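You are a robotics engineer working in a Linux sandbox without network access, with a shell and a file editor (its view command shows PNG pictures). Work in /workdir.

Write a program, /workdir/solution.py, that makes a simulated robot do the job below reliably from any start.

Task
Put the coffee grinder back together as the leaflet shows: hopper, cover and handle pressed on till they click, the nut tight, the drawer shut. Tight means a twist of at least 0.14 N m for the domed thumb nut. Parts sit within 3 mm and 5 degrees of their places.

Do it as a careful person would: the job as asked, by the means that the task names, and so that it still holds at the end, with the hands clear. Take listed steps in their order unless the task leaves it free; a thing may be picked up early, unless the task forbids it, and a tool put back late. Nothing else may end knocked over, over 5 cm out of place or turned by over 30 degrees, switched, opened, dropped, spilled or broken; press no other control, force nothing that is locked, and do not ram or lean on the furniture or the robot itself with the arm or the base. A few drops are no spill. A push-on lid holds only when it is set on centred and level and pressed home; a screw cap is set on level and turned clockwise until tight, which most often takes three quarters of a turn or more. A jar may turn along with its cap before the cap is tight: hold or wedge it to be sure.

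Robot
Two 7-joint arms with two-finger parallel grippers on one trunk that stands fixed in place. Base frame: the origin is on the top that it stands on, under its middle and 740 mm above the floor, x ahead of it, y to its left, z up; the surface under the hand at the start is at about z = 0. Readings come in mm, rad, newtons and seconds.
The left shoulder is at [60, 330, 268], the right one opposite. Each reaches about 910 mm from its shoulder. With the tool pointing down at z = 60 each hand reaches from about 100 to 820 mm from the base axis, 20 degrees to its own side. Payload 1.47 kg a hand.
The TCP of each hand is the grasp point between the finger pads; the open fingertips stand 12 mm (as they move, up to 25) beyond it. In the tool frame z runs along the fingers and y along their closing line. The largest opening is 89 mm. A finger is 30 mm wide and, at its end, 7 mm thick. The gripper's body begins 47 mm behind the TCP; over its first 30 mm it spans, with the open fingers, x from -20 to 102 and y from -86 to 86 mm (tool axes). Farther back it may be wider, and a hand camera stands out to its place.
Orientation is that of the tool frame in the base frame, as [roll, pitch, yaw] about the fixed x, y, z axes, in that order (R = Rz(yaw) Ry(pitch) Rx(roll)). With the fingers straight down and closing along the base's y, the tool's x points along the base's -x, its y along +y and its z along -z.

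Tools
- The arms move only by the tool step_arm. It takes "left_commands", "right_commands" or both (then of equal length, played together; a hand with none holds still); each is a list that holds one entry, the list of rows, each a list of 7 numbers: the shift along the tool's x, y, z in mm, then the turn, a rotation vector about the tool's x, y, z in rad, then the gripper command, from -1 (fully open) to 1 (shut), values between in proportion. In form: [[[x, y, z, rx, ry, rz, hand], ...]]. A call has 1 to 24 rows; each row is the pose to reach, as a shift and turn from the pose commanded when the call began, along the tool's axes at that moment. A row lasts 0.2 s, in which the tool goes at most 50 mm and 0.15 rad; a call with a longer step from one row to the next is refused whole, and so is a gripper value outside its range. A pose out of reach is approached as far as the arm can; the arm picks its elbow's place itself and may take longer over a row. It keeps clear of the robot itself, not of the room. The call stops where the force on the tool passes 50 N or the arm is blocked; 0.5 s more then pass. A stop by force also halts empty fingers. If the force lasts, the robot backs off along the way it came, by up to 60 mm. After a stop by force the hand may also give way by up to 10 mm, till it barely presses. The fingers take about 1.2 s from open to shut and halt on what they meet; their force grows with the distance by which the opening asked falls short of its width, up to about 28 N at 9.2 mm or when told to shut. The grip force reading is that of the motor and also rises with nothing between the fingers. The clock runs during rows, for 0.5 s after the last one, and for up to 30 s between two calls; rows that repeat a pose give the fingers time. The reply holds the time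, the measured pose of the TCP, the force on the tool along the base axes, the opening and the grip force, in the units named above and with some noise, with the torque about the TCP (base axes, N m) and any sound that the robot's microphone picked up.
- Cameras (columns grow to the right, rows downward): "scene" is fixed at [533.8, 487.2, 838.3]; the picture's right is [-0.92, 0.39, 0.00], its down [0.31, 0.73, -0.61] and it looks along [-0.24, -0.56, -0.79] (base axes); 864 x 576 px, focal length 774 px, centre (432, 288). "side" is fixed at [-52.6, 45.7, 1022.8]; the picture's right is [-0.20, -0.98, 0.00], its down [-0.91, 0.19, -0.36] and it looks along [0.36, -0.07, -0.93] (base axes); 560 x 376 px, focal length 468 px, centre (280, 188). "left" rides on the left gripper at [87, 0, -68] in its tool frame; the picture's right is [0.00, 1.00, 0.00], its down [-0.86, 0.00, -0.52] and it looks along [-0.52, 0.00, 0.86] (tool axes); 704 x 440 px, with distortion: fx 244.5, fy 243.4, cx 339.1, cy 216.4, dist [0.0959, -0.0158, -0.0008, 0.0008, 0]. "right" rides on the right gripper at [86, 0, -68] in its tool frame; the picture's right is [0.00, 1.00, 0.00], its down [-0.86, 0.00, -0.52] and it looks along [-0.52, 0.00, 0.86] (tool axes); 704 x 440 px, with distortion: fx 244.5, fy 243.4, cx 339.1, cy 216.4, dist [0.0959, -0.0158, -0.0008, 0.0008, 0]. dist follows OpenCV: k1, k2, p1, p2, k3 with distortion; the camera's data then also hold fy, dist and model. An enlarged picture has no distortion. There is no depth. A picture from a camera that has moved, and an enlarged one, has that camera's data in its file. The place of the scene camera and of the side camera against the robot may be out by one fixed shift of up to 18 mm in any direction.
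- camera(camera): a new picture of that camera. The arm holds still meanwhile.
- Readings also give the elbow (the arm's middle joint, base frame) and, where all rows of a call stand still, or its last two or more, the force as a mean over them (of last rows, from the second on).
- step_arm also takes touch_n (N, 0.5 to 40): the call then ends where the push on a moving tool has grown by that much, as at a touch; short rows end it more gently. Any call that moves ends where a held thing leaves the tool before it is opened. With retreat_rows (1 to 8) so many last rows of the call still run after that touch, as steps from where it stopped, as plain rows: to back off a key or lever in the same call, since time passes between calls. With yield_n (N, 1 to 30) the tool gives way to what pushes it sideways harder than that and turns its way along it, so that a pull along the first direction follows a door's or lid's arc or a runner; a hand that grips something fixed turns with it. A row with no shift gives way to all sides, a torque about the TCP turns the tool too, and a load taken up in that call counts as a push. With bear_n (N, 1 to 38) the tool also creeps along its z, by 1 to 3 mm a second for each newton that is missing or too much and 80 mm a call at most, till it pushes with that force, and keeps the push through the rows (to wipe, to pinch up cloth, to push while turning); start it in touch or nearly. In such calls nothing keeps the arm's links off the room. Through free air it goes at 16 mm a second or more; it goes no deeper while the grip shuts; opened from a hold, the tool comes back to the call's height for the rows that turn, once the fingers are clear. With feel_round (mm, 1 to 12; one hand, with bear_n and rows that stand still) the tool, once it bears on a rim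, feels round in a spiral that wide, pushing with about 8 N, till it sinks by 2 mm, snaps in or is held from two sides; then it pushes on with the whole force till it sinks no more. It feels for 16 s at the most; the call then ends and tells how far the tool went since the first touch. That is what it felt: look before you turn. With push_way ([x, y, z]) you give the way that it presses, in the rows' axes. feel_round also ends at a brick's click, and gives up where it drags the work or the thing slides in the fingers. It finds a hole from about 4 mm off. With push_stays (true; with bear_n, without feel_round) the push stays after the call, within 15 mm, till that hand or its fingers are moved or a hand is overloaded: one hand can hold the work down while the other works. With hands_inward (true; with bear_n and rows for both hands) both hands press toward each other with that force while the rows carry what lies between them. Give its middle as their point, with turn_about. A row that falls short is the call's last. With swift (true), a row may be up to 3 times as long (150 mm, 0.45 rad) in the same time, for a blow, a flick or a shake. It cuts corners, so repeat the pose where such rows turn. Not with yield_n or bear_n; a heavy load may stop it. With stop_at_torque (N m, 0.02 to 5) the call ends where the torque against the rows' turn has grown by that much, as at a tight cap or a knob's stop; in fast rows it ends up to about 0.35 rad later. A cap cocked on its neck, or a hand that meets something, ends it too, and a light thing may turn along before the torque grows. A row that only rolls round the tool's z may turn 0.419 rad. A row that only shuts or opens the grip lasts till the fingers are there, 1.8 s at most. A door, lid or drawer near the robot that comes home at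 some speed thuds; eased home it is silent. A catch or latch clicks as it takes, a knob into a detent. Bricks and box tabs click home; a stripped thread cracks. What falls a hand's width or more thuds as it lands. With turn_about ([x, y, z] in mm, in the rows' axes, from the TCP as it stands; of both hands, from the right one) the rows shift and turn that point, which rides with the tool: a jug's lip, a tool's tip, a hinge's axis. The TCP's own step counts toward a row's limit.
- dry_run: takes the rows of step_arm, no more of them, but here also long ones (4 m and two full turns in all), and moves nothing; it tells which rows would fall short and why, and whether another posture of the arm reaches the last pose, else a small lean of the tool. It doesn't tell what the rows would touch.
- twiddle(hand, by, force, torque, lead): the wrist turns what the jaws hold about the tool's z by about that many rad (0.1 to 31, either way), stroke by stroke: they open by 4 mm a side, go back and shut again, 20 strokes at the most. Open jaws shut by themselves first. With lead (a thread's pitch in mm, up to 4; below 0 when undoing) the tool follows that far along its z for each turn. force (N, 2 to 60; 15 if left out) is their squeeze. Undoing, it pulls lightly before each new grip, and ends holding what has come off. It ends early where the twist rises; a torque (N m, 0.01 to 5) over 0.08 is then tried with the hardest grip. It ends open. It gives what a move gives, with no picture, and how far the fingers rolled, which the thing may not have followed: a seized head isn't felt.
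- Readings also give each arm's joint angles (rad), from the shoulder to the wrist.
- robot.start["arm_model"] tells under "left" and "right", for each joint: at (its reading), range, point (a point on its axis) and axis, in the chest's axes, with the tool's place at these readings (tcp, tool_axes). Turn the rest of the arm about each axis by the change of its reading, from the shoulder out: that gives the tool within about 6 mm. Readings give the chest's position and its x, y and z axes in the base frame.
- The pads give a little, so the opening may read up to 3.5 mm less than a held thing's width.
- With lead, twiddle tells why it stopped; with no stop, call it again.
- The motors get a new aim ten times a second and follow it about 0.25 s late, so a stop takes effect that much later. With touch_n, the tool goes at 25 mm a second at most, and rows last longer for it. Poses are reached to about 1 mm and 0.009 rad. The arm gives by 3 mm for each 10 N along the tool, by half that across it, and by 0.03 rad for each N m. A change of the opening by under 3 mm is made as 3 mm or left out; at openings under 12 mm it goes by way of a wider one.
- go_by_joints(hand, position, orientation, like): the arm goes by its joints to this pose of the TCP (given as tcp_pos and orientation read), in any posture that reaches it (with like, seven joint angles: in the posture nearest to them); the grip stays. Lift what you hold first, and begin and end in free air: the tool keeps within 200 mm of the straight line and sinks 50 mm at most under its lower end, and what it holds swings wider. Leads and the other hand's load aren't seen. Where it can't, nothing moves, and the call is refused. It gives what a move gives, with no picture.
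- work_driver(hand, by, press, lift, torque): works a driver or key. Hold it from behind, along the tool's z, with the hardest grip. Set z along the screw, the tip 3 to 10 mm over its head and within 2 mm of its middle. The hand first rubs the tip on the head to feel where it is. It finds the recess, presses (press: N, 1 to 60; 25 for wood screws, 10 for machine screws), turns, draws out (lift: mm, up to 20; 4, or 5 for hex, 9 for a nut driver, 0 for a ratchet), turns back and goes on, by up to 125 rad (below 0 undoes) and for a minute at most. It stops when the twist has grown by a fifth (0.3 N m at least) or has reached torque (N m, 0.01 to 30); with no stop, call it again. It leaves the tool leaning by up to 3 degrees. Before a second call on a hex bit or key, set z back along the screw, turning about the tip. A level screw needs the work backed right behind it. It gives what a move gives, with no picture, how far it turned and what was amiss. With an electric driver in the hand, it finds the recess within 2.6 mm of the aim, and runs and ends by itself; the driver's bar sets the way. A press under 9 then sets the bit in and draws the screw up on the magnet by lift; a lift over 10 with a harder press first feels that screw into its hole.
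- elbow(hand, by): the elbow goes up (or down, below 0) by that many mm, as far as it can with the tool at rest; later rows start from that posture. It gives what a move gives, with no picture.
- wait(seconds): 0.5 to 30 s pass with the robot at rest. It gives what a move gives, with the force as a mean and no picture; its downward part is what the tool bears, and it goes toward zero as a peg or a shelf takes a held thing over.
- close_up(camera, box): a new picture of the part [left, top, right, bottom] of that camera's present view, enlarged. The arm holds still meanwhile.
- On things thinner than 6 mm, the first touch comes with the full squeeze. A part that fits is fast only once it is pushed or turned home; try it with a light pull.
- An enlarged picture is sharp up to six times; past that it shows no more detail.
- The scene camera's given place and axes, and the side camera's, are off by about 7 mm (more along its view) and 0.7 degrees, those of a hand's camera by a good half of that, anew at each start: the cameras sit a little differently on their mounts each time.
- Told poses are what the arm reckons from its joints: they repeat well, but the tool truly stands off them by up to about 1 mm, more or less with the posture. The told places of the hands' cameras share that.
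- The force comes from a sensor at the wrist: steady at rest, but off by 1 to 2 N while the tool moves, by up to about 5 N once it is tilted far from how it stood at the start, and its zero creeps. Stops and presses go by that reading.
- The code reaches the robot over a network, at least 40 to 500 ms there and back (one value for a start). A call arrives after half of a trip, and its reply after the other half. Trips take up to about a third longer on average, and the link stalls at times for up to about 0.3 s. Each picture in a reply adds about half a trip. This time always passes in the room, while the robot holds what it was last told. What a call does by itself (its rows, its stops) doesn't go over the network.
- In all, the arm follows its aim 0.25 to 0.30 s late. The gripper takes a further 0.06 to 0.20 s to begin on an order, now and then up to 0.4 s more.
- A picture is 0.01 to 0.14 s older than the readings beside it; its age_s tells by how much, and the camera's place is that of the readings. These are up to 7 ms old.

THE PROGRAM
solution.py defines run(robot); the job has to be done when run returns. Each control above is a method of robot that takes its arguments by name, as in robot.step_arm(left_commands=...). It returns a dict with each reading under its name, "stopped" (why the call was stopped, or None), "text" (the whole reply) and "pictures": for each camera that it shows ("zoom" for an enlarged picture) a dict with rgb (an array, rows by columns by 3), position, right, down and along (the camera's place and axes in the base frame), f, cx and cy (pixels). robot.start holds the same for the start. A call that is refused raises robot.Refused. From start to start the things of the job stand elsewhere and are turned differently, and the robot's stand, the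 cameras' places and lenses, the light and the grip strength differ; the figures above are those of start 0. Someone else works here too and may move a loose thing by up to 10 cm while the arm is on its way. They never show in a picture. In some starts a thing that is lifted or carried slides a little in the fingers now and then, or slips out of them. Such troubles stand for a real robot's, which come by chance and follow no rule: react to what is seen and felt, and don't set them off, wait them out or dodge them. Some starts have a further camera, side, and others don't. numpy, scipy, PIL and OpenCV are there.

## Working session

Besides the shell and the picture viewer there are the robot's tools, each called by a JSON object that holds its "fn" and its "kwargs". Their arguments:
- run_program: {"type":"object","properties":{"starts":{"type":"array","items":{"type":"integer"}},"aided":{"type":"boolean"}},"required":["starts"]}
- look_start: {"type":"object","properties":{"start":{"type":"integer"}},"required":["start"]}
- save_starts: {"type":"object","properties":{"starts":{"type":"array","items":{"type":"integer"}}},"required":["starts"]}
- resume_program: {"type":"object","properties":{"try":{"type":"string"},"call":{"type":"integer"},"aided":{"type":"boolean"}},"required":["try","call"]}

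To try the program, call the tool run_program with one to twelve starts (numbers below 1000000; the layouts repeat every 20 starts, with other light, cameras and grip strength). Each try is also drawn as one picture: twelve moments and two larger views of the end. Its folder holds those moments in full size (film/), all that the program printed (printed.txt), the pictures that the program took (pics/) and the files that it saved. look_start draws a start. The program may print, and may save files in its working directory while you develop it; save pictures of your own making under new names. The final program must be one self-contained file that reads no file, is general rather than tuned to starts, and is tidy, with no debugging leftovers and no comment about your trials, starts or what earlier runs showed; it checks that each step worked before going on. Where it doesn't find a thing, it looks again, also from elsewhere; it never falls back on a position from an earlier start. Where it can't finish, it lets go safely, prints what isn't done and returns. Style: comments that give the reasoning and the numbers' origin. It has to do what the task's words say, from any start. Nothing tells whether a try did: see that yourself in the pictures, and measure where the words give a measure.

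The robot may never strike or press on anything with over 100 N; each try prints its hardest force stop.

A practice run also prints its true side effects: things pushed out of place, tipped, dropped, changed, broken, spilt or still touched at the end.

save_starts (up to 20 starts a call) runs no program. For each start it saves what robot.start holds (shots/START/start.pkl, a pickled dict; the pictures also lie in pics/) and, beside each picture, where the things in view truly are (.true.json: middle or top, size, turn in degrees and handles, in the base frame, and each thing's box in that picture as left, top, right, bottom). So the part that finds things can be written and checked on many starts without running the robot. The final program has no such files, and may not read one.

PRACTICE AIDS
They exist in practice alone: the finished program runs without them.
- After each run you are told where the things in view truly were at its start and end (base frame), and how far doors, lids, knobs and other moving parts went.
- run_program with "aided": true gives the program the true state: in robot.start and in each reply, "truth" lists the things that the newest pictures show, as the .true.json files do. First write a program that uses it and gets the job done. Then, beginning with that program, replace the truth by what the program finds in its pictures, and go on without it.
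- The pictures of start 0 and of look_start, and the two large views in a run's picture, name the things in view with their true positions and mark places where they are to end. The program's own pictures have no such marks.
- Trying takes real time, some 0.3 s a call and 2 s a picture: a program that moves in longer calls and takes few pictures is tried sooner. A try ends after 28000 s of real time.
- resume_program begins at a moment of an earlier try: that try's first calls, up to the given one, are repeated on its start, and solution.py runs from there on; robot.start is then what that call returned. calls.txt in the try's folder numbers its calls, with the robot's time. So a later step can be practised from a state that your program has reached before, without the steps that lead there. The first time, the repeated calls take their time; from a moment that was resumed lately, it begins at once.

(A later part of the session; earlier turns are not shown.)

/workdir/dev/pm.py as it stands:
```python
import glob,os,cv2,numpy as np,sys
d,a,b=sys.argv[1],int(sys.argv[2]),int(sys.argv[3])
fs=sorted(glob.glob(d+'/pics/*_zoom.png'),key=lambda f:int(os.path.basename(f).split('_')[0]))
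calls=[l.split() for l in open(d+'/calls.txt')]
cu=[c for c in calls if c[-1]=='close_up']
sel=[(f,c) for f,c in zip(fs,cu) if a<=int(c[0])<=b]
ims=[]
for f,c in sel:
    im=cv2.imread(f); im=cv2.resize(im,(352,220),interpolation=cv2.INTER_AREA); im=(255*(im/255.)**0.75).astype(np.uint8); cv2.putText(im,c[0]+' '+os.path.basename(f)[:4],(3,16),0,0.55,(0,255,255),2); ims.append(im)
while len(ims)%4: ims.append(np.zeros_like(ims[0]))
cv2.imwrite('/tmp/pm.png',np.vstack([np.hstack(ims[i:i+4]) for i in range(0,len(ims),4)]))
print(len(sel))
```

```bash
cd /workdir && cat dev/p7_job.py | sed -n 1,520p
```

```text
# ============================================================================
# The job, in the leaflet's order
# ============================================================================

# High up on the spindle the hand may lie level. So a small part that lies on its side needs no new grip.
LEVEL = 1.65
ORDER = "drawer", "ring", "spindle", "hopper", "cover", "collar", "washer", "crank", "nut", "handle"


class Job(Handling):
    # The space that the drawer and the fingers round it pass through, from the housing.
    RUNWAY = Shape([Box((-195, -64), (-66, 66), (0, 50))], step=6)

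    def __init__(self, robot):
        super().__init__(robot)
        self.holding_crank = False
        self.handle_clicked = False
        self.knocks = 0
        self.brought_out = set()

    def in_place(self, name):
        """Hopper, cover and nut stand a little proud till they are pressed or turned home, and the
        loose crank sags. The handle goes round with the crank, so only its radius counts."""
        off = inv(self.home(name)) @ self.pose(name)
        aside = norm(off[:2, 3])
        if name == "handle":
            aside = abs(norm((self.pose(name)[:3, 3] - self.on_axis(0))[:2]) - CRANK_PIN) - 1.5
        proud = {"hopper": 1.5, "cover": 1.5, "nut": 5.5, "handle": 6}.get(name, 0)
        return (aside < 3.5 and -2 < off[2, 3] < 2 + proud
                and tilt_of(off) < (0.14 if PARTS[name].shape.radius < SMALL or name == "crank" else 0.06))

    # ---- Getting ready

    def find_housing(self):
        for centre in np.array([(380, -70), (380, 110), (300, -190)]):
            views = self.hand.look_round(np.r_[centre, 50], 220, 430, 3, steep=0.76)
            survey = Survey(views, centre - 200, centre + 200)
            stances = [(turn(yaw * Z)[:3, :3], np.full(len(survey.xy), BOARD_TOP)) for yaw in (-0.1, 0, 0.1)]
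            for _, T in survey.candidates(HOUSING, stances, [], 2):
                freedom = freedom_of([5 * X, 5 * Y, 0.5 * Z], [0.03 * Z], mount=(4.5, 0.012))
                match = fit(HOUSING, T, views, freedom, 14, finest=7)
                self.hand.mount.true = self.hand.mount.told
                if match.support > 0.8 * SURE:
                    self.set_bench(match.pose)
                    self.expect_spindle()
                    return
        raise Trouble("the housing can't be found")

    def set_bench(self, T):
        T[2, 3] = BOARD_TOP
        self.room.bench = shift(T[:3, 3])
        self.things.update(housing=(HOUSING, T), fixtures=(FIXTURES, self.room.bench))

    def expect_spindle(self):
        """It is taken to stand in its holder, so that the arm keeps clear of it, till it is looked at."""
        self.note("spindle", self.room.bench @ shift(*HOLDER, 0) @ CRANK_WAY)
        self.seated.add("spindle")

    def calibrate(self):
        """Views of the housing from all sides show its pose and how the camera sits on its mount."""
        T = self.pose("housing")
        views = self.hand.look_round(apply(T, HOUSING.middle), 90, 240, 6, steep=0.5)
        for reach in (14, 6, 3):
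            k = reach / 14
            freedom = freedom_of([3 * k * X, 3 * k * Y, 0.15 * Z], [0.02 * k * Z], (4 * k + 0.5, 0.01 * k + 0.002))
            match = fit(HOUSING, T, views, freedom, reach, self.room.others("housing", "fixtures"))
            T = match.pose
        if match.support < SURE:
            self.hand.mount.true = self.hand.mount.told
            raise Trouble("the housing is not seen clearly")
        return T

    def get_ready(self):
        """The right hand first rises out of the view, unless it is beyond the side wall anyway."""
        if np.all(self.helper.T[:2, 3] > (150, -480)) and self.helper.T[2, 3] < 500:
            self.helper.line(shift(280, -280, 560) @ DOWN, 40)
        self.find_housing()
        self.helper.park()
        self.set_bench(self.calibrate())
        self.expect_spindle()
        self.take_stock()

    def see_housing(self):
        """It has 1.5 mm of play between its battens, and the board may slide. What is built in goes along."""
        T = self.pose("housing")
        views = self.hand.look_round(apply(T, 70 * Z), 85, 220, 3, steep=0.5)
        match = fit(HOUSING, T, views, freedom_of([3 * X, 3 * Y, 0.4 * Z], [0.015 * Z]), 9, self.room.others("housing"))
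        if match.support > SURE:
            self.set_bench(match.pose)
            for name in self.seated & set(self.things):
                self.note(name, match.pose @ inv(T) @ self.pose(name))

    def see_spindle(self):
        """It leans about its foot till the cover holds it, and its square may have turned. Once the
        crank is on, neither matters, and the nut may hide its tip."""
        self.see_housing()
        others = self.room.others("spindle")
        start = self.pose("housing") @ shift(0, 0, 53) @ turn(yaw_of(self.pose("spindle")) * Z)
        views = self.hand.look_round(apply(start, 130 * Z), 35, 170, 3, steep=0.5)
        leans = np.array([np.r_[np.cross(w, SPINDLE.middle), w, np.zeros(6)] for w in (X, Y)]).T
        rest = freedom_of([0.3 * X, 0.3 * Y, 0.7 * Z], [0.15 * Z])
        lean, reach = (0.007, 4) if "cover" in self.seated else (0.035, 12)
        T = fit(SPINDLE, start, views, np.hstack([lean * leans, rest]), reach, others).pose
        best = max((fit(SPINDLE, T @ turn(yaw * Z), views, np.hstack([0.005 * leans, rest]), 2, others)
                    for yaw in np.arange(-3, 3) * math.pi / 12), key=lambda match: match.support)
        if best.support > 0.75 * SURE:
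            self.note("spindle", best.pose)
        elif "crank" not in self.seated:
            raise Trouble("the spindle is not seen")

    # ---- Parts that are hard to get at

    def bring_out(self):
        """The arm has to reach over the grinder for what lies on its right. A part that the growing
        grinder would bar is moved to a free place while there still is room. That is tried only once."""
        for name in ORDER[ORDER.index("collar"):]:
            if name in self.things and name not in self.seated | self.brought_out and self.barred(name):
                self.brought_out.add(name)
                self.locate(name)
                if self.barred(name):
                    self.move_aside(name)

    def barred(self, name):
        """Whether the parts that go on before it would leave one grip at most, and now there are more good ones."""
        now = dict(self.things)
        self.things.update({other: (PARTS[other].shape, self.home(other)) for other in ORDER[:ORDER.index(name)]})
        then = len(self.grips(name, self.pose(name)))
        self.things.clear()
        self.things.update(now)
        return then < 2 and then < sum(not grip.makeshift for grip in self.grips(name, self.pose(name)))

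    def move_aside(self, name, goal_for=None):
        """The right hand brings over what the left one can't get at."""
        try:
            super().move_aside(name, goal_for)
        except NoRoom:
            if self.held:
                raise
            self.work_with("right")
            self.calibrate()
            self.locate(name)
            super().move_aside(name)
            self.work_with("left")
            self.locate(name)

    def work_with(self, side):
        if self.hand.side != side:
            self.hand, self.helper = self.helper, self.hand
            self.helper.park()

    # ---- The drawer

    def fit_drawer(self):
        self.keep_free = [(self.RUNWAY, self.room.bench)]
        self.locate("drawer")
        if not self.drawer_entered():
            self.clear_runway()
            self.enter_drawer()
            self.locate("drawer")
            if not self.drawer_entered():
                raise Trouble("the drawer is not in its opening")
        self.shut_drawer()
        self.keep_free = []

    def drawer_entered(self):
        off = inv(self.home("drawer")) @ self.pose("drawer")
        return off[0, 3] > -80 and norm(off[1:3, 3]) < 8 and norm(rotvec(off)) < 0.15

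    def clear_runway(self):
        def in_the_way(name):
            points = apply(inv(self.room.bench) @ self.pose(name), PARTS[name].shape.cloud)
            return self.RUNWAY.distance(points[points[:, 2] > 5]).min(initial=1) < 0

        for name in sorted(PARTS, key=lambda name: -PARTS[name].shape.cloud[:, 2].max()):
            if name != "drawer" and name in self.things and in_the_way(name):
                self.locate(name)
                if in_the_way(name):
                    self.move_aside(name)

    def enter_drawer(self):
        """The opening has only about 1 mm of play in height, so the drawer's far end first feels for
        the sill that juts out 10 mm under it. The fingers leave room to push it 37 mm in."""
        hand, obstacles = self.hand, self.hand.obstacles("drawer")
        start, end = (self.home("drawer") @ shift(x, 0, -1) for x in (-97.5, -56))

        def goal_for(grip):
            strain = sum(self.strain_along(T @ grip.pose, grip, (0, HOVER), obstacles) for T in (start, end))
            return end if grip.lean < 0.65 and strain < math.inf else None

        self.fetch("drawer", goal_for)
        hand.travel(shift(-10, 0, 25) @ start @ inv(hand.load[1]))
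        self.check_load()
        tool = start @ inv(hand.load[1])
        hand.settle(shift(-10, 0, 8) @ tool, 5)
        zero = hand.resting_force()
        if hand.line(shift(8 * Z) @ tool, 2, touch=3):
            raise Trouble("something stands before the housing")
        hand.line(shift(-6 * Z) @ tool, 0.7, touch=1.5)
        # The arm gives by 0.3 mm a newton, and the drawer's far end by as much again.
        lift = 0.6 * max((hand.resting_force() - zero)[2], 0) + 0.3 + (hand.T - tool)[2, 3]
        if abs(lift) > 4.5:
            raise Trouble("the drawer does not find its sill")
        self.feed(shift(lift * Z) @ start, shift(-3, 0, lift) @ end, zero, 0.8, seat=6, touch=4)
        self.release(seated=True)

    def shut_drawer(self):
        """The fingers' corners push on the front panel, on both sides of its knob."""
        hand, housing = self.hand, self.pose("housing")

        def tool(x):
            return housing @ shift(x - 58, 0, 28) @ DOWN @ turn(-0.25 * Y) @ shift(15, 0, -tip_z(30))

        out = (inv(self.home("drawer")) @ self.pose("drawer"))[0, 3]
        self.go_over(tool(out - 10), 30)
        if hand.line(tool(out - 10), 5, touch=6):
            raise Trouble("the fingers met something before the drawer")
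        for force in (5, 9):
            hand.line(tool(-7), 4, touch=force)
            hand.line(tool(5), 1.2, touch=force)
            if (inv(tool(0)) @ hand.T)[0, 3] < 1:
                break
        hand.line(shift(-14 * X) @ hand.T, 7)
        self.note("drawer", self.home("drawer"))
        self.rise()
        self.see_housing()
        self.locate("drawer")
        if not self.drawer_entered() or (inv(self.home("drawer")) @ self.pose("drawer"))[0, 3] < -2.3:
            raise Trouble("the drawer is not shut")

    # ---- The parts that go in from above

    def lower_in(self, name, top, seat, play, short, most_lean=0.65, yaws=YAWS, yaw_cost=0.0):
        """Sets a part in. It begins just over the point top, and its underside ends at the pose seat, or
        up to short mm above it: half the way to the lowest ledge on which it could catch."""
        hand, obstacles = self.hand, self.hand.obstacles(name)
        rise = top[2] - seat[2, 3]

        def goal_for(grip):
            if grip.lean < most_lean:
                costs = [yaw_cost * abs(yaw) + self.strain_along(seat @ turn(yaw * Z) @ grip.pose, grip,
                                                                 (0, rise + 22, rise / 2), obstacles) for yaw in yaws]
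                if min(costs) < math.inf:
                    return seat @ turn(yaws[np.argmin(costs)] * Z)
            return None

        end = self.fetch(name, goal_for)
        start = shift(top + 4 * Z - end[:3, 3]) @ end
        hand.travel(shift(18 * Z) @ start @ inv(hand.load[1]))
        self.check_load()
        self.feed(start, end, hand.resting_force(), play, short)
        return end

    def confirm(self, name):
        self.release(seated=True)
        self.locate(name)
        if not self.in_place(name):
            raise Trouble(f"the {name} does not sit in its place")

    def still_loose(self, name):
        self.locate(name)
        if self.in_place(name):
            self.seated.add(name)
        return not self.in_place(name)

    def on_axis(self, height):
        return apply(self.pose("housing"), height * Z)

    def on_spindle(self, height):
        """The level pose on the leaning spindle at this height over the housing's foot."""
        T = self.pose("spindle")
        return shift(*apply(T, (height - 53) * Z)[:2], self.on_axis(height)[2]) @ turn(yaw_of(T) * Z)

    def spindle_tip(self):
        return self.on_spindle(53 + SPINDLE_TIP)[:3, 3]

    def fit_ring(self):
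        if self.still_loose("ring"):
            self.lower_in("ring", self.on_axis(95), self.home("ring"), 1.5, 6)
            self.confirm("ring")

    def fit_spindle(self):
        """It keeps the turn that it has in its holder, which suits the crank's direction."""
        self.bring_out()
        if self.still_loose("spindle"):
            self.lower_in("spindle", self.on_axis(105), self.home("spindle"), 1.2, 4, 1.05, yaw_cost=3)
            self.confirm("spindle")

    def fit_hopper(self):
        if self.still_loose("hopper"):
            self.room.clicks = 0
            seat = self.home("hopper") @ shift(0, 0, 1.3)
            self.lower_in("hopper", self.on_axis(53 + SPINDLE_TIP), seat, 1.5, 4, 0.85)
            self.confirm("hopper")
        # It clicks only under a centred push, and the spindle stands in its middle: so the hand lies
        # level, with a finger on each side of the rim.
        rim = self.home("hopper") @ shift(0, 0, 44.4)
        self.press("hopper", 82, [rim @ turn(yaw * Z) @ DOWN @ turn((math.pi / 2 - 0.025) * Y)
                                  @ shift(15, 0, 6 - tip_z(82)) for yaw in YAWS], 2.5, clicks=1)

    def fit_cover(self):
        """It is threaded on the spindle wherever that leans, and brings it upright on the way down."""
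        if self.still_loose("cover"):
            self.see_spindle()
            self.lower_in("cover", self.spindle_tip(), self.home("cover") @ shift(0, 0, 1.2), 0.9, 2.2)
            self.confirm("cover")
        self.see_spindle()
        knob = self.on_spindle(131 + 1.2 + 37)
        self.press("cover", 14, [knob @ turn(yaw * Z) @ DOWN @ shift(0, 0, -tip_z(14)) for yaw in YAWS],
                   1.5, clicks=2)

    def thread_on(self, name):
        if self.still_loose(name):
            self.see_spindle()
            self.lower_in(name, self.spindle_tip(), self.on_spindle(PARTS[name].home[2, 3]), 0.9, 2.8, LEVEL)
            self.confirm(name)

    def fit_crank(self):
        """It goes on as the square stands, and is then turned, with the spindle, to its direction."""
        self.bring_out()
        if self.still_loose("crank"):
            self.see_spindle()
            seat = self.on_spindle(PARTS["crank"].home[2, 3])
            off = wrap(4 * yaw_of(inv(seat) @ self.home("crank"))) / 4
            seat = shift(seat[:3, 3]) @ turn((yaw_of(self.home("crank")) - off) * Z)
            self.lower_in("crank", self.spindle_tip(), seat, 0.7, 2.5, yaws=[0])
            tool = shift(0.8 * Z) @ self.hand.T
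            self.hand.play([about(seat[:3, 3], share * off * Z) @ tool for share in np.linspace(0, 1, 12)])
            self.confirm("crank")

    def press(self, name, gap, tools, step, clicks):
        """Pushes straight down from the best of these touching poses till so many fits have clicked. The
        hand gives way sideways, and stays under 38 N: the task puts push fits at up to about 35."""
        if self.room.clicks >= clicks:
            return
        hand, obstacles = self.hand, self.hand.obstacles(name)
        tool = easiest(tools, lambda T: sum(hand.strain(shift(h * Z) @ T, gap, obstacles) for h in (-2, 15, HOVER, 75)))
        self.go_over(tool, gap, 75)
        if hand.line(shift(5 * Z) @ tool, 5, touch=5):
            raise Trouble(f"the fingers met something over the {name}")
        hand.settle(shift(5 * Z) @ tool)
        zero, moved = hand.resting_force(), np.zeros(3)
        hand.line(shift(-8 * Z) @ tool, 1.2, touch=3)
        push = hand.resting_force() - zero
        while self.room.clicks < clicks and push[2] < 37 and moved[2] > -25:
            move = np.r_[np.clip(push[:2] / 4, -0.6, 0.6), -min(step, max(0.6, (38 - push[2]) / 5))]
            hand.line(shift(move) @ hand.T, rest=2)
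            moved, push = moved + move, hand.force - zero
        hand.line(shift(4 * Z - moved) @ hand.T, 6)
        self.rise()
        self.locate(name)
        if self.room.clicks < clicks or not self.in_place(name):
            raise Trouble(f"the {name} has not clicked home")

    # ---- The nut and the handle

    def fit_nut(self):
        if self.still_loose("nut"):
            self.see_spindle()
            self.lower_in("nut", self.spindle_tip(), self.on_spindle(199), 0.8, 3, LEVEL)
            self.confirm("nut")
        self.hold_crank()
        self.tighten()
        self.free_crank()
        self.locate("nut")
        if (inv(self.home("nut")) @ self.pose("nut"))[2, 3] > 2:
            raise Trouble("the nut is not down on the crank")

    def hold_crank(self):
        """The spindle would turn along with the nut, so the right hand straddles the crank's end,
        loosely, so that the nut can draw the crank level. It leans far back to stay under the left
        hand's camera, and a little aside to keep its wrist off the wall."""
        helper, hub = self.helper, self.on_spindle(180.2)[:3, 3]
        self.locate("crank")
        self.hand.travel(shift(hub + (-40, 170, 110)) @ DOWN)
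        straddle = shift(75, 0.5, 2) @ turn((math.pi - 0.45) * Z) @ DOWN @ turn(-1.0 * Y) @ shift(0, 0, -tip_z(21))
        yaws = np.linspace(yaw_of(self.pose("crank")), yaw_of(self.home("crank")), 8)
        tools = [shift(hub) @ turn(yaw * Z) @ straddle for yaw in yaws]
        if helper.gap > 60:
            helper.set_gap(50)
        helper.travel(shift(HOVER * Z) @ tools[0])
        self.holding_crank = True
        if helper.line(tools[0], 4, touch=4):
            raise Trouble("the right hand met the crank")
        helper.settle(tools[0])
        helper.set_gap(21)
        helper.play(tools)
        self.note("crank", shift(hub) @ turn(yaws[-1] * Z))

    def free_crank(self):
        if self.holding_crank:
            self.helper.set_gap(50)
            self.helper.line(shift(HOVER * Z) @ self.helper.T, 12)
            self.holding_crank = False
            self.helper.park()

    def tighten(self):
        """Some six turns of 0.8 mm. The nut is tried at 0.2 N m, well over the 0.14 that are asked.
        The strokes begin with the camera on the side away from the right hand."""
        hand, nut = self.hand, self.on_spindle((inv(self.pose("housing")) @ self.pose("nut"))[2, 3])
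        tool = shift(nut[:3, 3] + 2.5 * Z) @ turn(-math.pi / 2 * Z) @ DOWN @ shift(0, 0, -tip_z(21.6))
        tool = next((T for T in (tool @ turn(0.2 * i * Z) for i in range(8)) if hand.chain.solve(T) is not None), tool)
        self.go_over(tool, 34)
        if hand.line(tool, 4, touch=5):
            raise Trouble("the fingers met the nut")
        twists = []
        while len(twists) < 8 and sum(twist > 0.16 for twist in twists) < 2:
            hand.settle(shift(*tool[:2, 3] - hand.T[:2, 3], 0) @ hand.T)
            why = hand.stopped(self.robot.twiddle(hand="left", by=31, force=15, torque=0.2, lead=0.8)) or ""
            slip = re.search(r"([0-9.]+) N m", why)
            twists.append(0.2 if "torque asked for" in why else float(slip[1]) if slip else 0)
        hand.set_gap(40)
        self.rise()
        if max(twists) < 0.16:
            raise Trouble("the nut does not get tight")

    def fit_handle(self):
        if self.still_loose("handle"):
            self.handle_clicked = False
            self.locate("crank")
            pin = self.pose("crank") @ shift(CRANK_PIN, 0, 7)
            self.lower_in("handle", apply(pin, 17 * Z), shift(pin[:3, 3]), 0.8, 6, LEVEL)
            self.confirm("handle")
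        if not self.handle_clicked:
            self.pinch_handle()
        self.aim_crank()

    def pinch_handle(self):
        """A push so far off the axis would lever the hopper off the housing. So the hand lies level,
        comes in from the side, and pinches the handle and the crank's end together, 42 mm in all."""
        hand, obstacles = self.hand, self.hand.obstacles()
        middle = shift(*self.pose("handle")[:2, 3], self.home("crank")[2, 3] + 21.3)
        tools = [middle @ turn(yaw * Z) @ DOWN @ turn(math.pi / 2 * X) @ shift(0, 0, 13 - tip_z(42))
                 for yaw in np.arange(0.8, 2.2, 0.1)]
        ways = [(T, shift(48 * way) @ T) for T in tools if hand.strain(T, 62, obstacles) < math.inf
                for way in circle(16)]
        tool, beside = easiest(ways, lambda way: sum(hand.strain(between(*way, share), 62, obstacles, 1.5 + 8 * share)
                                                     for share in (0, 0.3, 0.6, 1)))
        hand.set_gap(62)
        hand.travel(beside)
        hand.settle(beside)
        try:
            if hand.line(tool, 5, touch=4):
                raise Trouble("the fingers met the crank")
            hand.settle(tool)
            for gap in (47, 41, 38, 0):
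                before = self.room.clicks
                hand.set_gap(gap, give_way=2)
                if self.room.clicks > before:
                    self.handle_clicked = True
                    break
        finally:
            hand.set_gap(62)
            hand.line(beside, 12)
        self.locate("handle")
        if not self.handle_clicked or not self.in_place("handle"):
            raise Trouble("the handle has not clicked home")

    def aim_crank(self):
        """Tightening drags the crank round by a few degrees. The fingers straddle the handle (29 mm)
        loosely and lead it back to the leaflet's direction. They go on by 0.013 rad, which is their
        1 mm of play, and also by what the last try fell short."""
        hand, further = self.hand, 0
        for done in itertools.count():
            x, y = (inv(self.pose("housing") @ CRANK_WAY) @ self.pose("handle"))[:2, 3]
            if x > 0 and abs(y) < (1 if done < 3 else 2):
                return
            if done == 3:
                raise Trouble("the crank does not stay in its direction")
            if done:
                further = np.clip(further - y / CRANK_PIN, -0.03, 0.03)
            obstacles = hand.obstacles("handle")
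            arcs = [[about(self.on_axis(0), angle * Z) @ self.home("handle") @ shift(0, 0, 17)
                     @ turn(yaw * Z) @ DOWN @ turn(lean * Y) @ shift(0, 0, -tip_z(31))
                     for angle in np.linspace(math.atan2(y, x), further - 0.013 * np.sign(y), 20)]
                    for yaw in np.add.outer((0, math.pi), (0, -0.3, 0.3)).ravel() for lean in (0, -0.3, 0.3)]
            arc = easiest(arcs, lambda arc: sum(hand.strain(shift(h * Z) @ T, 45, obstacles)
                                                for T in (arc[0], arc[-1]) for h in (0, HOVER)))
            self.go_over(arc[0], 45)
            if hand.line(arc[0], 4, touch=4):
                raise Trouble("the fingers met the handle")
            hand.set_gap(31)
            hand.play(arc)
            hand.settle(arc[-1])
            hand.set_gap(45)
            self.note("crank", self.home("crank"))
            self.note("handle", self.home("handle"))
            self.rise()
            self.locate("handle")

    # ---- The whole

    def finish(self):
        """Should the hopper or the cover have popped out since, a push on the cover's dome, with a
        finger on each side of the collar, seats both again."""
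        dome = self.home("cover") @ shift(0, 0, 22.6)
        self.press("cover", 44, [dome @ turn(yaw * Z) @ DOWN @ shift(0, 0, -tip_z(44)) for yaw in YAWS], 1.5, clicks=3)
        self.hand.travel(shift(self.on_axis(380) + (-60, 200, 0)) @ DOWN)

    def attempt(self, step):
        """Tries a step till it works. A step begins with an empty hand and by looking, so it goes on from
        how things are. After a knock all loose parts are looked for anew; the third knock ends the job."""
        lost_track = False
        for _ in range(8):
            try:
                if self.held:
                    self.recover()
                if lost_track:
                    self.take_stock()
                if self.dropped:
                    self.locate(self.dropped)
                    self.dropped = None
                step()
                return True
            except Exception as trouble:  # also a refused call, or a fit that breaks down
                print("Trying again:", trouble)
                lost_track = isinstance(trouble, Knock) and self.room.bench is not None
                self.knocks += isinstance(trouble, Knock)
            self.make_safe()
```

```bash
cd /workdir && sed -n 1508,1846p solution.py; sed -n 2335,2383p solution.py
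```

```text
    # ---- Picking up

    def misses(self, tool):
        """How often the hand has failed at about this pose. After two misses it is not tried again."""
        return sum(norm(tool[:3, 3] - other[:3, 3]) < 15 and norm(rotvec(inv(other) @ tool)) < 0.35
                   for other in self.missed)

    def check_arrival(self, tool, within):
        """The robot keeps its arm well clear of its own body, and falls short there without a stop.
        As it would do so again, that counts as two misses."""
        if norm(self.hand.T[:3, 3] - tool[:3, 3]) > within:
            self.missed += [tool, tool]
            raise Trouble("the arm fell short")

    def grips(self, name, T):
        """The grips that the hand can take on a part at this pose, from above, the best first.
        In a tight corner only a lean or a turn in between the usual ones may do."""
        for yaw in (0, -0.09, 0.09) if PARTS[name].round else (0,):
            for more in (0, 0.1, 0.05, -0.05):
                found = self.grips_leaning(name, T @ turn(yaw * Z), more)
                for grip in found:
                    grip.pose = turn(yaw * Z) @ grip.pose
                if found:
                    return found
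        return []

    def grips_leaning(self, name, T, more):
        hand, shape = self.hand, PARTS[name].shape
        obstacles, itself = hand.obstacles(name), Obstacles(self.room, [(shape, T)])
        nearby = apply(inv(T), np.vstack([obstacles.cloud, apply(self.room.bench, self.room.BOARD_EDGE)]))
        nearby = nearby[norm(nearby - shape.middle) < shape.radius + 40]
        down, found = -T[2, :3], []
        for pinch in PARTS[name].pinches:
            height = apply(T, pinch.point)[2] - self.room.ground(apply(T, pinch.point))
            for lean in np.add(pinch.leans, more):
                if pinch.axes(lean)[:3, 2] @ down < 0.5:
                    continue
                grip = Grip(pinch, lean, down, height, shape.cloud, nearby)
                tool = T @ grip.pose
                if grip.cost > 20 or self.misses(tool) > 1 or self.room.to_ground(hand_points(tool, grip.width)) < 0.3:
                    continue
                strain = hand.strain(tool, grip.gap, obstacles)
                if strain == math.inf:
                    grip.gap = min(grip.width + 8, WIDEST)
                    strain = hand.strain(tool, grip.gap, obstacles) + 1
                if (strain < math.inf and itself.to_things(tool, fingers(grip.width)[2:] + PALM) > 0.5
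                        and all(itself.to_things(shift(h * Z) @ tool, fingers(grip.gap)) > 0.5 for h in (0, 8, 18))
                        and all(hand.strain(shift(h * Z) @ tool, grip.gap, obstacles) < math.inf
                                for h in (20, HOVER))):
                    grip.cost += strain + 3 * self.misses(tool)
                    found.append(grip)
        return sorted(found, key=lambda grip: grip.cost)

    def go_over(self, tool, gap, height=HOVER):
        """The fingers are set first, unless they have no room to open where they are."""
        hand = self.hand
        if gap < hand.gap or hand.obstacles().to_hand(hand.T, gap) > 8:
            hand.set_gap(gap)
        hand.travel(shift(height * Z) @ tool)
        if hand.asked_gap != gap:
            hand.set_gap(gap)

    def pick(self, name, grip):
        hand, (shape, T) = self.hand, self.things[name]
        self.missed.append(T @ grip.pose)  # till the fingers have it
        self.go_over(T @ grip.pose, grip.gap)
        # Someone may have moved it while the arm was on its way.
        view = hand.look(apply(T, shape.middle), shape.radius + 8)
        freedom = freedom_of([1.5 * X, 1.5 * Y], [] if PARTS[name].round else [0.02 * Z])
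        seen = fit(shape, T, [view], freedom, 5, self.room.others(name))
        if seen.support < 0.5 * SURE or norm(apply(seen.pose, shape.middle) - apply(T, shape.middle)) > 3.5:
            raise Trouble(f"the {name} is no longer where it was")
        tool = between(T, seen.pose, 0.4) @ grip.pose
        hand.settle(shift(HOVER * Z) @ tool)
        if hand.line(tool, 5, touch=6):
            raise Trouble(f"the fingers met something beside the {name}")
        hand.settle(tool)
        self.check_arrival(tool, 3)
        hand.set_gap(0)
        if not grip.width - 4.5 < hand.gap < grip.width + 3.5:
            raise Trouble(f"the fingers missed the {name}")
        self.missed.pop()
        del self.things[name]
        self.taken_from, self.was_seated = T, name in self.seated
        self.seated.discard(name)
        self.held, hand.load = (name, grip), (shape, inv(grip.pose))
        seen = self.seen_in_hand(inv(grip.pose))
        self.first_seen = seen.pose if seen.support > 0.75 * SURE else inv(grip.pose)
        self.rise()

    def seen_in_hand(self, held):
        """The match of the held part, in the tool frame. One view can't tell how far off the part is,
        so it is taken to move along its height rather than across the pads. Nor does it show the tilt
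        of a small part, which hangs in balance between the pads anyway."""
        hand, shape = self.hand, self.hand.load[0]
        T = hand.T @ held
        middle, up, closing = apply(T, shape.middle), T[:3, 2], hand.T[:3, 1]
        lever, sideways = middle - apply(hand.T, 15 * Z), np.cross(closing, up)
        turns = [(0.06 if shape.radius > SMALL else 0.003) * closing, 0.015 * sideways]
        turns = np.array([np.r_[np.cross(w, lever), w, np.zeros(6)] for w in turns]).T
        freedom = np.hstack([freedom_of([2.5 * up, 0.8 * closing, 0.1 * sideways]), turns])
        match = fit(shape, T, [hand.look(middle, shape.radius + 6)], freedom, 7, self.room.others())
        match.pose = inv(hand.T) @ match.pose
        return match

    def check_load(self):
        """Compares the part in the hand with how it looked there before it was lifted, so that the
        camera's own error drops out. A slip is a slide downward and a turn between the pads. The first
        look may have been a poor one, so a turn counts only as far as it also shows against the grip."""
        hand, (shape, _), (name, grip) = self.hand, self.hand.load, self.held
        seen = self.seen_in_hand(self.first_seen)
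        if hand.gap < grip.width - 5 or (seen.support < 0.25 * SURE and grip.width < 6):
            hand.load = None
            raise Trouble(f"the {name} is no longer in the fingers")
        held, change = inv(grip.pose), seen.pose @ inv(self.first_seen)
        pads, up = 15 * Z, hand.T[2, :3]
        slide = up @ (apply(change, pads) - pads)
        angle = np.median([0, rotvec(change)[1], rotvec(seen.pose @ grip.pose)[1]])
        slip = shift(up * min(slide, 0)) @ about(pads, angle * Y)
        points = apply(held, shape.cloud)
        if seen.support > 0.75 * SURE and slide < 2 and norm(apply(slip, points) - points).max() > 1.5:
            hand.load = shape, slip @ held

    def rise(self):
        """Straight up, till the hand and its load are clear of what they were close to, but not
        into anything that overhangs the hand."""
        hand, obstacles, top = self.hand, self.hand.obstacles(), self.hand.T
        least = min(obstacles.to_hand(shift(HOVER * Z) @ hand.T, hand.gap) - 1.5, 4)
        for height in (20, *np.arange(HOVER, 142, 12)):
            T = shift(height * Z) @ hand.T
            q = hand.chain.solve(T, hand.q)
            if q is None or height > HOVER and obstacles.to_hand(T, hand.gap) < least:
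                break
            top = T
            if height >= HOVER and hand.clearance(obstacles, q)[0] > 12:
                break
        hand.line(top, 12)

    def fetch(self, name, goal_for):
        """Picks a part up with a grip for which goal_for gives a goal, and returns that. Where there
        is none, the part is first freed, or set down in a handier place and stance."""
        for _ in range(4):
            grips = self.grips(name, self.pose(name))
            for grip in grips:
                goal = None if grip.makeshift else goal_for(grip)
                if goal is not None:
                    self.pick(name, grip)
                    return goal
            if grips or not self.make_room(name):
                self.move_aside(name, goal_for)
        raise Trouble(f"there is no good grip on the {name}")

    def make_room(self, name):
        """Moves away a loose neighbour that leaves no grip on a part. Tells whether there was one."""
        def apart(other):
            return norm(self.last_seen[other] - self.last_seen[name]) - PARTS[other].shape.radius

        for other in sorted(set(PARTS) & set(self.things) - self.seated - {name}, key=apart)[:3]:
            thing = self.things.pop(other)
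            frees = self.grips(name, self.pose(name))
            self.things[other] = thing
            if frees and self.grips(other, self.pose(other)):
                self.locate(other)
                self.move_aside(other)
                self.locate(name)
                return True
        return False

    # ---- Setting down

    def free_places(self, name, taken):
        """Level places with room round them. The arm has most freedom on the board's left half."""
        radius = PARTS[name].shape.radius
        places = np.array([(x, y, 0.0) for x in range(-260, 90, 20) for y in range(-200, 300, 20)])
        from_best = norm(places - (-110, 120, 0))
        places = apply(self.room.bench, places)
        places[:, 2] = self.room.ground(places)
        level = np.ptp(self.room.ground(places[:, None] + circle(12) * (0.8 * radius + 8)), axis=1) == 0
        room = np.minimum(taken.tree.query(places + 10 * Z)[0] - radius, 45)
        kept = []
        for place in places[level][np.argsort((0.06 * from_best - room)[level])]:
            if len(kept) < 12 and all(norm(place - other) > 45 for other in kept):
                kept.append(place)
        return kept

    def free_goals(self, name, grips):
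        """Grips and poses to go with them: in free places, in the part's handiest stances first."""
        part, obstacles = PARTS[name], self.hand.obstacles(name)
        taken = Obstacles(self.room, self.room.others(name) + (self.keep_free if name != "drawer" else []))
        for rest, place in itertools.product(part.rests, self.free_places(name, taken)):
            stances = [(grip, part.stance(rest, grip)) for grip in grips]
            stances = [(grip, stance) for grip, stance in stances if stance is not None][:6]
            found = []
            for yaw in YAWS[::2]:
                for grip, stance in stances:
                    goal = shift(place) @ turn(yaw * Z) @ stance
                    if taken.to_load(apply(goal, part.shape.cloud[::3])) < 10:
                        break
                    # A part that has to be left lying shows its top to the arm, for the next grip.
                    cost = 3 * (1 - goal[:3, 2] @ (-0.6, 0.8, 0))
                    if not part.round and rest is part.rests[0]:
                        cost = 0.5 * abs(wrap(yaw - yaw_of(part.home)))
                    cost += grip.cost + self.strain_along(goal @ grip.pose, grip, (0, HOVER), obstacles)
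                    if cost < math.inf and self.misses(goal @ grip.pose) < 2:
                        found.append((cost, grip, goal))
                        break
            for _, grip, goal in sorted(found, key=lambda f: f[0])[:2 if part.round else 6]:
                yield grip, goal

    def free_goal(self, name, grips, goal_for=None):
        """The first of these from which the part can be taken to its seat, or else be stood up."""
        part, best = PARTS[name], None
        for grip, goal in itertools.islice(self.free_goals(name, grips), 18):
            then = self.grips(name, goal) if goal_for else []
            if (not goal_for or any(not other.makeshift and goal_for(other) is not None for other in then)
                    or tilt_of(goal) > 0.5 and any(part.stance(part.rests[0], other) is not None for other in then)):
                return grip, goal
            best = best or (grip, goal)
        if not best:
            raise NoRoom(f"there is no way to move the {name} to a free place")
        return best

    def strain_along(self, tool, grip, heights, obstacles):
        """The cost of setting a part down from these heights and letting go of it."""
        cost = 0
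        for height in heights:
            cost += self.hand.strain(shift(height * Z) @ tool, min(grip.width + 12, WIDEST), obstacles, 0.3)
            if cost == math.inf:
                break
        return cost

    def move_aside(self, name, goal_for=None):
        grip, goal = self.free_goal(name, self.grips(name, self.pose(name)), goal_for)
        self.pick(name, grip)
        self.put_down(goal)
        self.locate(name)

    def put_down(self, goal):
        hand = self.hand
        hand.travel(shift(HOVER * Z) @ goal @ inv(hand.load[1]))
        self.check_load()
        tool = goal @ inv(hand.load[1])
        hand.line(shift(20 * Z) @ tool, 12)
        if not (hand.line(shift(5 * Z) @ tool, 4, touch=4) or hand.line(shift(-5 * Z) @ tool, 1, touch=3)):
            self.check_arrival(tool, 8)
        self.release()

    def put_back(self):
        """A grip that suits no free place, such as an upright one on the spindle, still suits the place that
        the part came from. It may have slid down unseen, so it is carried higher and lowered till it rests."""
        hand, (name, grip), place = self.hand, self.held, self.taken_from
        above, lowest = shift(HOVER * Z) @ place, shift(-LONGEST_SLIDE * Z) @ place
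        hand.load = PARTS[name].shape, inv(place @ grip.pose) @ lowest
        hand.travel(above @ inv(hand.load[1]))
        self.feed(above, lowest, hand.resting_force(), 1.2, seat=LONGEST_SLIDE + 3, touch=4)
        hand.load = PARTS[name].shape, inv(hand.T) @ place
        self.release(self.was_seated)

    def release(self, seated=False):
        hand, (name, grip) = self.hand, self.held
        if seated:
            self.seated.add(name)
        self.note(name, hand.T @ hand.load[1])
        self.held = hand.load = None
        hand.set_gap(grip.width + 12)
        self.rise()

    def feed(self, start, end, zero, play, seat, touch=2.5):
        """Moves the held part gently from one pose to the other, and on till it rests, which it has
        to do within seat mm of the end. Where it catches earlier it gives way to a sideways push,
        or else tries places round about, play mm apart. zero is the force that it read in free air."""
        hand = self.hand
        way = end[:3, 3] - start[:3, 3]
        length, way = norm(way), way / norm(way)
        # The pads centre the part along their closing line, so it is more likely off across that.
        across = np.cross(hand.T[:3, 1], way)
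        across /= norm(across)
        pattern = [play * (a * across + b * np.cross(way, across)) for a, b in (
            (1, 0), (-1, 0), (0, 1), (0, -1), (2, 0), (-2, 0), (1, 1), (-1, -1), (1, -1), (-1, 1), (3, 0), (-3, 0),
            (0, 2), (0, -2))]

        def tool(depth, offset):
            return shift(offset + depth * way) @ start @ inv(hand.load[1])

        hand.settle(tool(0, 0))
        offset, ledge, deepest = np.zeros(3), -math.inf, -math.inf
        for _ in range(30):
            hand.line(tool(length + 3, offset), 0.9, touch=touch)
            depth = ((hand.T @ hand.load[1])[:3, 3] - start[:3, 3]) @ way
            if depth > length - seat:
                return
            push = hand.resting_force() - zero
            # The force reading is off by 1 to 2 N while the hand moves, so a stop may be a false one.
            if norm(push) < 1 and depth > deepest + 0.7:
                deepest = depth
                continue
            hand.line(shift(-2.5 * way) @ hand.T)
            sideways = push - (push @ way) * way
            if norm(sideways) > max(1.5, -0.7 * push @ way):
                offset = offset + 0.6 * play * sideways / norm(sideways)
            else:
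                if depth > ledge + 2.5:
                    ledge, tries = depth, [offset + step for step in pattern]
                if not tries:
                    break
                offset = tries.pop(0)
            hand.settle(tool(depth - 2, offset), 3)
        hand.line(tool(-8, offset), 8)
        raise Trouble(f"the {self.held[0]} does not go in")

    def recover(self):
        """Leaves the hand empty and in free air, and what it held on the bench."""
        hand = self.hand
        if self.held and hand.load:
            self.rise()
            try:
                self.put_down(self.free_goal(self.held[0], [self.held[1]])[1])
            except NoRoom:
                self.put_back()
            return
        if self.held:
            # What slipped out may have dropped back to where it stood, or on into its seat.
            (name, grip), self.held = self.held, None
            lost_at = (hand.T @ inv(grip.pose))[:2, 3]
            self.note(name, min(self.taken_from, self.home(name), key=lambda T: norm(T[:2, 3] - lost_at)))
            self.last_seen[name], self.dropped = lost_at, name
        if hand.asked_gap == 0:
            hand.set_gap(hand.gap + 14)
        self.rise()


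# ============================================================================
# The job, in the leaflet's order
# ============================================================================

# High up on the spindle the hand may lie level. So a small part that lies on its side needs no new grip.
LEVEL = 1.65
ORDER = "drawer", "ring", "spindle", "hopper", "cover", "collar", "washer", "crank", "nut", "handle"

        self.hand.travel(shift(self.on_axis(380) + (-60, 200, 0)) @ DOWN)

    def attempt(self, step):
        """Tries a step till it works. A step begins with an empty hand and by looking, so it goes on from
        how things are. After a knock all loose parts are looked for anew; the third knock ends the job."""
        lost_track = False
        for _ in range(8):
            try:
                if self.held:
                    self.recover()
                if lost_track:
                    self.take_stock()
                if self.dropped:
                    self.locate(self.dropped)
                    self.dropped = None
                step()
                return True
            except Exception as trouble:  # also a refused call, or a fit that breaks down
                print("Trying again:", trouble)
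                lost_track = isinstance(trouble, Knock) and self.room.bench is not None
                self.knocks += isinstance(trouble, Knock)
            self.make_safe()
            if self.knocks > 2:
                break
        return False

    def make_safe(self):
        for action in (self.recover, self.recover, lambda: self.work_with("left"), self.free_crank):
            try:
                action()
            except Exception as trouble:
                print("While making safe:", trouble)

    def steps(self):
        return [("finding the grinder", self.get_ready), ("drawer", self.fit_drawer), ("burr ring", self.fit_ring),
                ("spindle", self.fit_spindle), ("hopper", self.fit_hopper), ("cover", self.fit_cover),
                ("collar", lambda: self.thread_on("collar")), ("washer", lambda: self.thread_on("washer")),
                ("crank", self.fit_crank), ("nut", self.fit_nut), ("handle", self.fit_handle),
                ("last check", self.finish)]


def run(robot):
    job = Job(robot)
    steps = job.steps()
    for i, (name, step) in enumerate(steps):
        if not job.attempt(step):
            print("Not done:", ", ".join(name for name, _ in steps[i:]))
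            return
        print("Done:", name)
```

```bash
cd /workdir && sed -n 783,884p solution.py; sed -n 975,1050p solution.py; python3 dev/pm.py runs/077_start138 308 345; ls runs/077_start138/pics | sed -n 1,2000p | awk -F_ '$1>=322' | grep png | head -40 | tr '\n' ' '; cat dev/b.sh; cat dev/final.sh
```

```text
class Hand:
    """One hand. Rows are reckoned from the measured pose, so that errors don't add up."""

    def __init__(self, robot, side, room):
        self.robot, self.side, self.room = robot, side, room
        self.chain = Chain(robot.start, side)
        self.other = None
        self.rng = np.random.default_rng(0)
        self.asked_gap = WIDEST
        self.load = None  # the shape that it holds, and its pose in the tool frame
        self.read(robot.start)
        self.mount = Mount(inv(self.T) @ frame_of(robot.start["pictures"][side]))

    def obstacles(self, *skip):
        return Obstacles(self.room, self.room.others(*skip) + self.room.unseen, self.other)

    # ---- Motions along given lines

    def read(self, reply):
        self.T = shift(reply[self.side + "_tcp_pos"])
        self.T[:3, :3] = Rotation.from_euler("xyz", reply[self.side + "_orientation"]).as_matrix()
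        self.q = np.array(reply[self.side + "_joint angles"])
        self.gap = reply[self.side + "_finger_gap"]
        self.force = np.array(reply[self.side + "_ft_force"])
        self.room.listen(reply)
        return reply

    def stopped(self, reply):
        """Takes in a reply, and tells why the move was stopped. A part that is lost is trouble."""
        why = self.read(reply)["stopped"]
        if why and "left the tool" in why and self.load:
            self.load = None
            raise Trouble("it slipped out of the fingers")
        return why

    def play(self, poses, touch=None, give_way=None):
        """Runs through the poses. With touch (N), tells whether such a push ended the move."""
        options = {key: n for key, n in (("touch_n", touch), ("yield_n", give_way)) if n}
        grip = float(np.clip(1 - 2 * self.asked_gap / WIDEST, -1, 1))
        base = self.T
        for i in range(0, len(poses), 24):
            steps = [inv(base) @ T for T in poses[i:i + 24]]
            rows = [[*map(float, T[:3, 3]), *map(float, rotvec(T)), grip] for T in steps]
            why = self.stopped(self.robot.step_arm(**{self.side + "_commands": [rows]}, **options))
            base = base @ steps[-1]
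            if why and "left the tool" in why:
                return self.line(poses[-1], 10, touch=touch)
            if why and not touch:
                raise (Knock if "force" in why else Trouble)(why)
            if why:
                return True
        return False

    def line(self, T, step=30.0, rest=1, touch=None):
        n = math.ceil(max(norm(T[:3, 3] - self.T[:3, 3]) / step, norm(rotvec(inv(self.T) @ T)) / 0.12, 1))
        return self.play([between(self.T, T, (i + 1) / n) for i in range(n)] + [T] * rest, touch)

    def settle(self, T, step=10.0):
        """The arm stops up to 1 mm off its aim; small further moves take that out."""
        for _ in range(4):
            if norm(self.T[:3, 3] - T[:3, 3]) < 0.25 and norm(rotvec(inv(self.T) @ T)) < 0.004:
                break
            self.line(T, step)

    def set_gap(self, gap, give_way=None):
        self.asked_gap = float(np.clip(gap, 0, WIDEST))
        self.play([self.T] * (8 if give_way else 1), give_way=give_way)
        self.play([self.T] * 2)

    def resting_force(self):
        self.stopped(self.robot.wait(seconds=0.5))
        return self.force

    # ---- Motions through free air

    def clearance(self, obstacles, q):
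        """How far the arm and its load are from things and furniture, from the ground and from the towel.
        That counts apart: an arm that starts out against it still has to keep off what is hard."""
        T, links = self.chain.forward(q)[0], self.chain.links(q)
        near = min(obstacles.to_hand(T, self.gap), obstacles.to_links(links))
        points = hand_points(T, self.gap)
        low = self.room.to_ground(points)
        soft = min(self.room.to_towel(points), self.room.to_towel(links) - LINK_RADIUS)
        if self.load:
            points = apply(T @ self.load[1], self.load[0].cloud[::3])
            near, low = min(near, obstacles.to_load(points)), min(low, self.room.to_ground(points))
        return np.array([near, low, soft])

    def strain(self, tool, gap, obstacles, least=1.5):
        """A cost for a twisted wrist, a stretched elbow and lack of room at a pose; infinite if it
        can't be taken."""
        q = self.chain.solve(tool)
        if q is None or self.room.to_ground(hand_points(tool, gap)) < 0.3:
            return math.inf
        room = min(obstacles.to_hand(tool, gap), obstacles.to_links(self.chain.links(q)))
        cost = 0.15 * abs(q[6]) + abs(q[4]) + 2 * max(1.1 - q[3], 0)
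        return cost + 6 / (room + 1) if room > least else math.inf

    @staticmethod
    def needed(q, margin, ends):
        """Near the ends of a way, the arm needs only as much room as the ends have."""
        return np.min([margin] + [room - 1.5 + 30 * np.abs(q - end).max() for end, room in ends], 0)
        return None

    def by_joints(self, q):
        T = self.chain.forward(q)[0]
        angles = Rotation.from_matrix(T[:3, :3]).as_euler("xyz")
        return self.stopped(self.robot.go_by_joints(
            hand=self.side, position=T[:3, 3].tolist(), orientation=angles.tolist(), like=q.tolist()))

    def swing_to(self, q):
        """One leg by the joints. Where the robot refuses that, rows follow the same way.
        A blocked arm goes back the way it came, so that it doesn't stay leaning on anything."""
        came_from = self.q
        try:
            why = self.by_joints(q)
        except self.robot.Refused:
            poses = [self.T]
            for via in joint_line(self.q, q, 25):
                pose = self.chain.forward(via)[0]
                n = math.ceil(max(norm(pose[:3, 3] - poses[-1][:3, 3]) / 45,
                                  norm(rotvec(inv(pose) @ poses[-1])) / 0.14, 1))
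                poses += [between(poses[-1], pose, (i + 1) / n) for i in range(n)]
            self.play(poses[1:] + [poses[-1]])
            return
        if why and "blocked" in why:
            self.by_joints(came_from)
        if why:
            raise (Knock if "force" in why or "blocked" in why else Trouble)(why)

    def go_to(self, goal):
        """Takes a posture. Where the elbow strays from the plan, the rest of the way is planned anew."""
        obstacles = self.obstacles()
        if goal is None or self.clearance(obstacles, goal).min() < 0:
            raise NoRoom("there is no room for the hand")
        for _ in range(8):
            way = self.route(goal, obstacles) or self.random_route(goal, obstacles)
            if not way:
                break
            for q in way:
                self.swing_to(q)
                if q is way[-1]:
                    return
                if norm(self.chain.links(q) - self.chain.links(self.q)).max() > 30:
                    break
        raise NoRoom("there is no free way for the arm")

    def travel(self, T):
        """Goes to a pose through free air."""
        self.go_to(self.chain.solve(T))
        if 2 < norm(self.T[:3, 3] - T[:3, 3]) < 40 and self.line(T, 5, touch=8):
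            raise Knock("the hand met something on its way")
        if norm(self.T[:3, 3] - T[:3, 3]) > 6:
            raise NoRoom("the arm fell short")

    def park(self):
        """The hand waits high up, pointing forward and down, with its camera on top."""
        beyond_wall = self.T[1, 3] < self.room.bench[1, 3] - 400
        if self.side == "right" and (beyond_wall or self.T[0, 3] < 0):
            for q in ROUND_THE_WALL[0 if beyond_wall else norm(ROUND_THE_WALL - self.q).argmin():]:
                self.go_to(q)
        wrist = shift(280, -280 * self.chain.mirror, 800)
        self.travel(wrist @ turn(-1.1 * Y) @ turn(math.pi * Z) @ DOWN @ shift(0, 0, 247))

    # ---- The hand's camera

    def look(self, point, half):
        """An enlarged picture of what lies within half mm of a point."""
        lens = self.robot.start["pictures"][self.side]
        p = apply(inv(self.T @ self.mount.true), point)
        p[2] = max(p[2], 30)
        size = np.array(lens["rgb"].shape[1::-1])
        # Past six times an enlarged picture gains no detail.
        box = size / 2 * np.clip(half * lens["f"] * norm(p) / p[2] ** 2 / (size[1] / 2), 1 / 6, 1)
        centre = np.clip(p[:2] / p[2] * lens["f"] + (lens["cx"], lens["cy"]), box, size - box)
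        reply = self.robot.close_up(camera=self.side, box=[int(v) for v in (*centre - box, *centre + box)])
        self.room.listen(reply)
        return View(reply["pictures"]["zoom"], self.mount, self.gap, point)
8
322_zoom.png 334_zoom.png 338_zoom.png 351_zoom.png 353_zoom.png 355_zoom.png 358_zoom.png 360_zoom.png 362_zoom.png 367_zoom.png 371_zoom.png #!/bin/bash
# b.sh [resume-checkpoint|-] [last step]
cd /workdir; r=${1:--}; [ "$r" = - ] && r=None || r="'$r'"
(cat dev/p[1-7]*.py dev/dtail.py; echo "RESUME=$r; LAST=${2:-99}") > solution.py; python3 -m pyflakes solution.py 2>/dev/null; python3 -c "exec(open('solution.py').read())"
#!/bin/bash
cd /workdir; cat dev/p0_doc.txt dev/p[1-7]*.py > solution.py; python3 -c "exec(open('solution.py').read())"; awk 'length>120{print FILENAME": "FNR": "length}' solution.py; wc -l solution.py; md5sum solution.py
```

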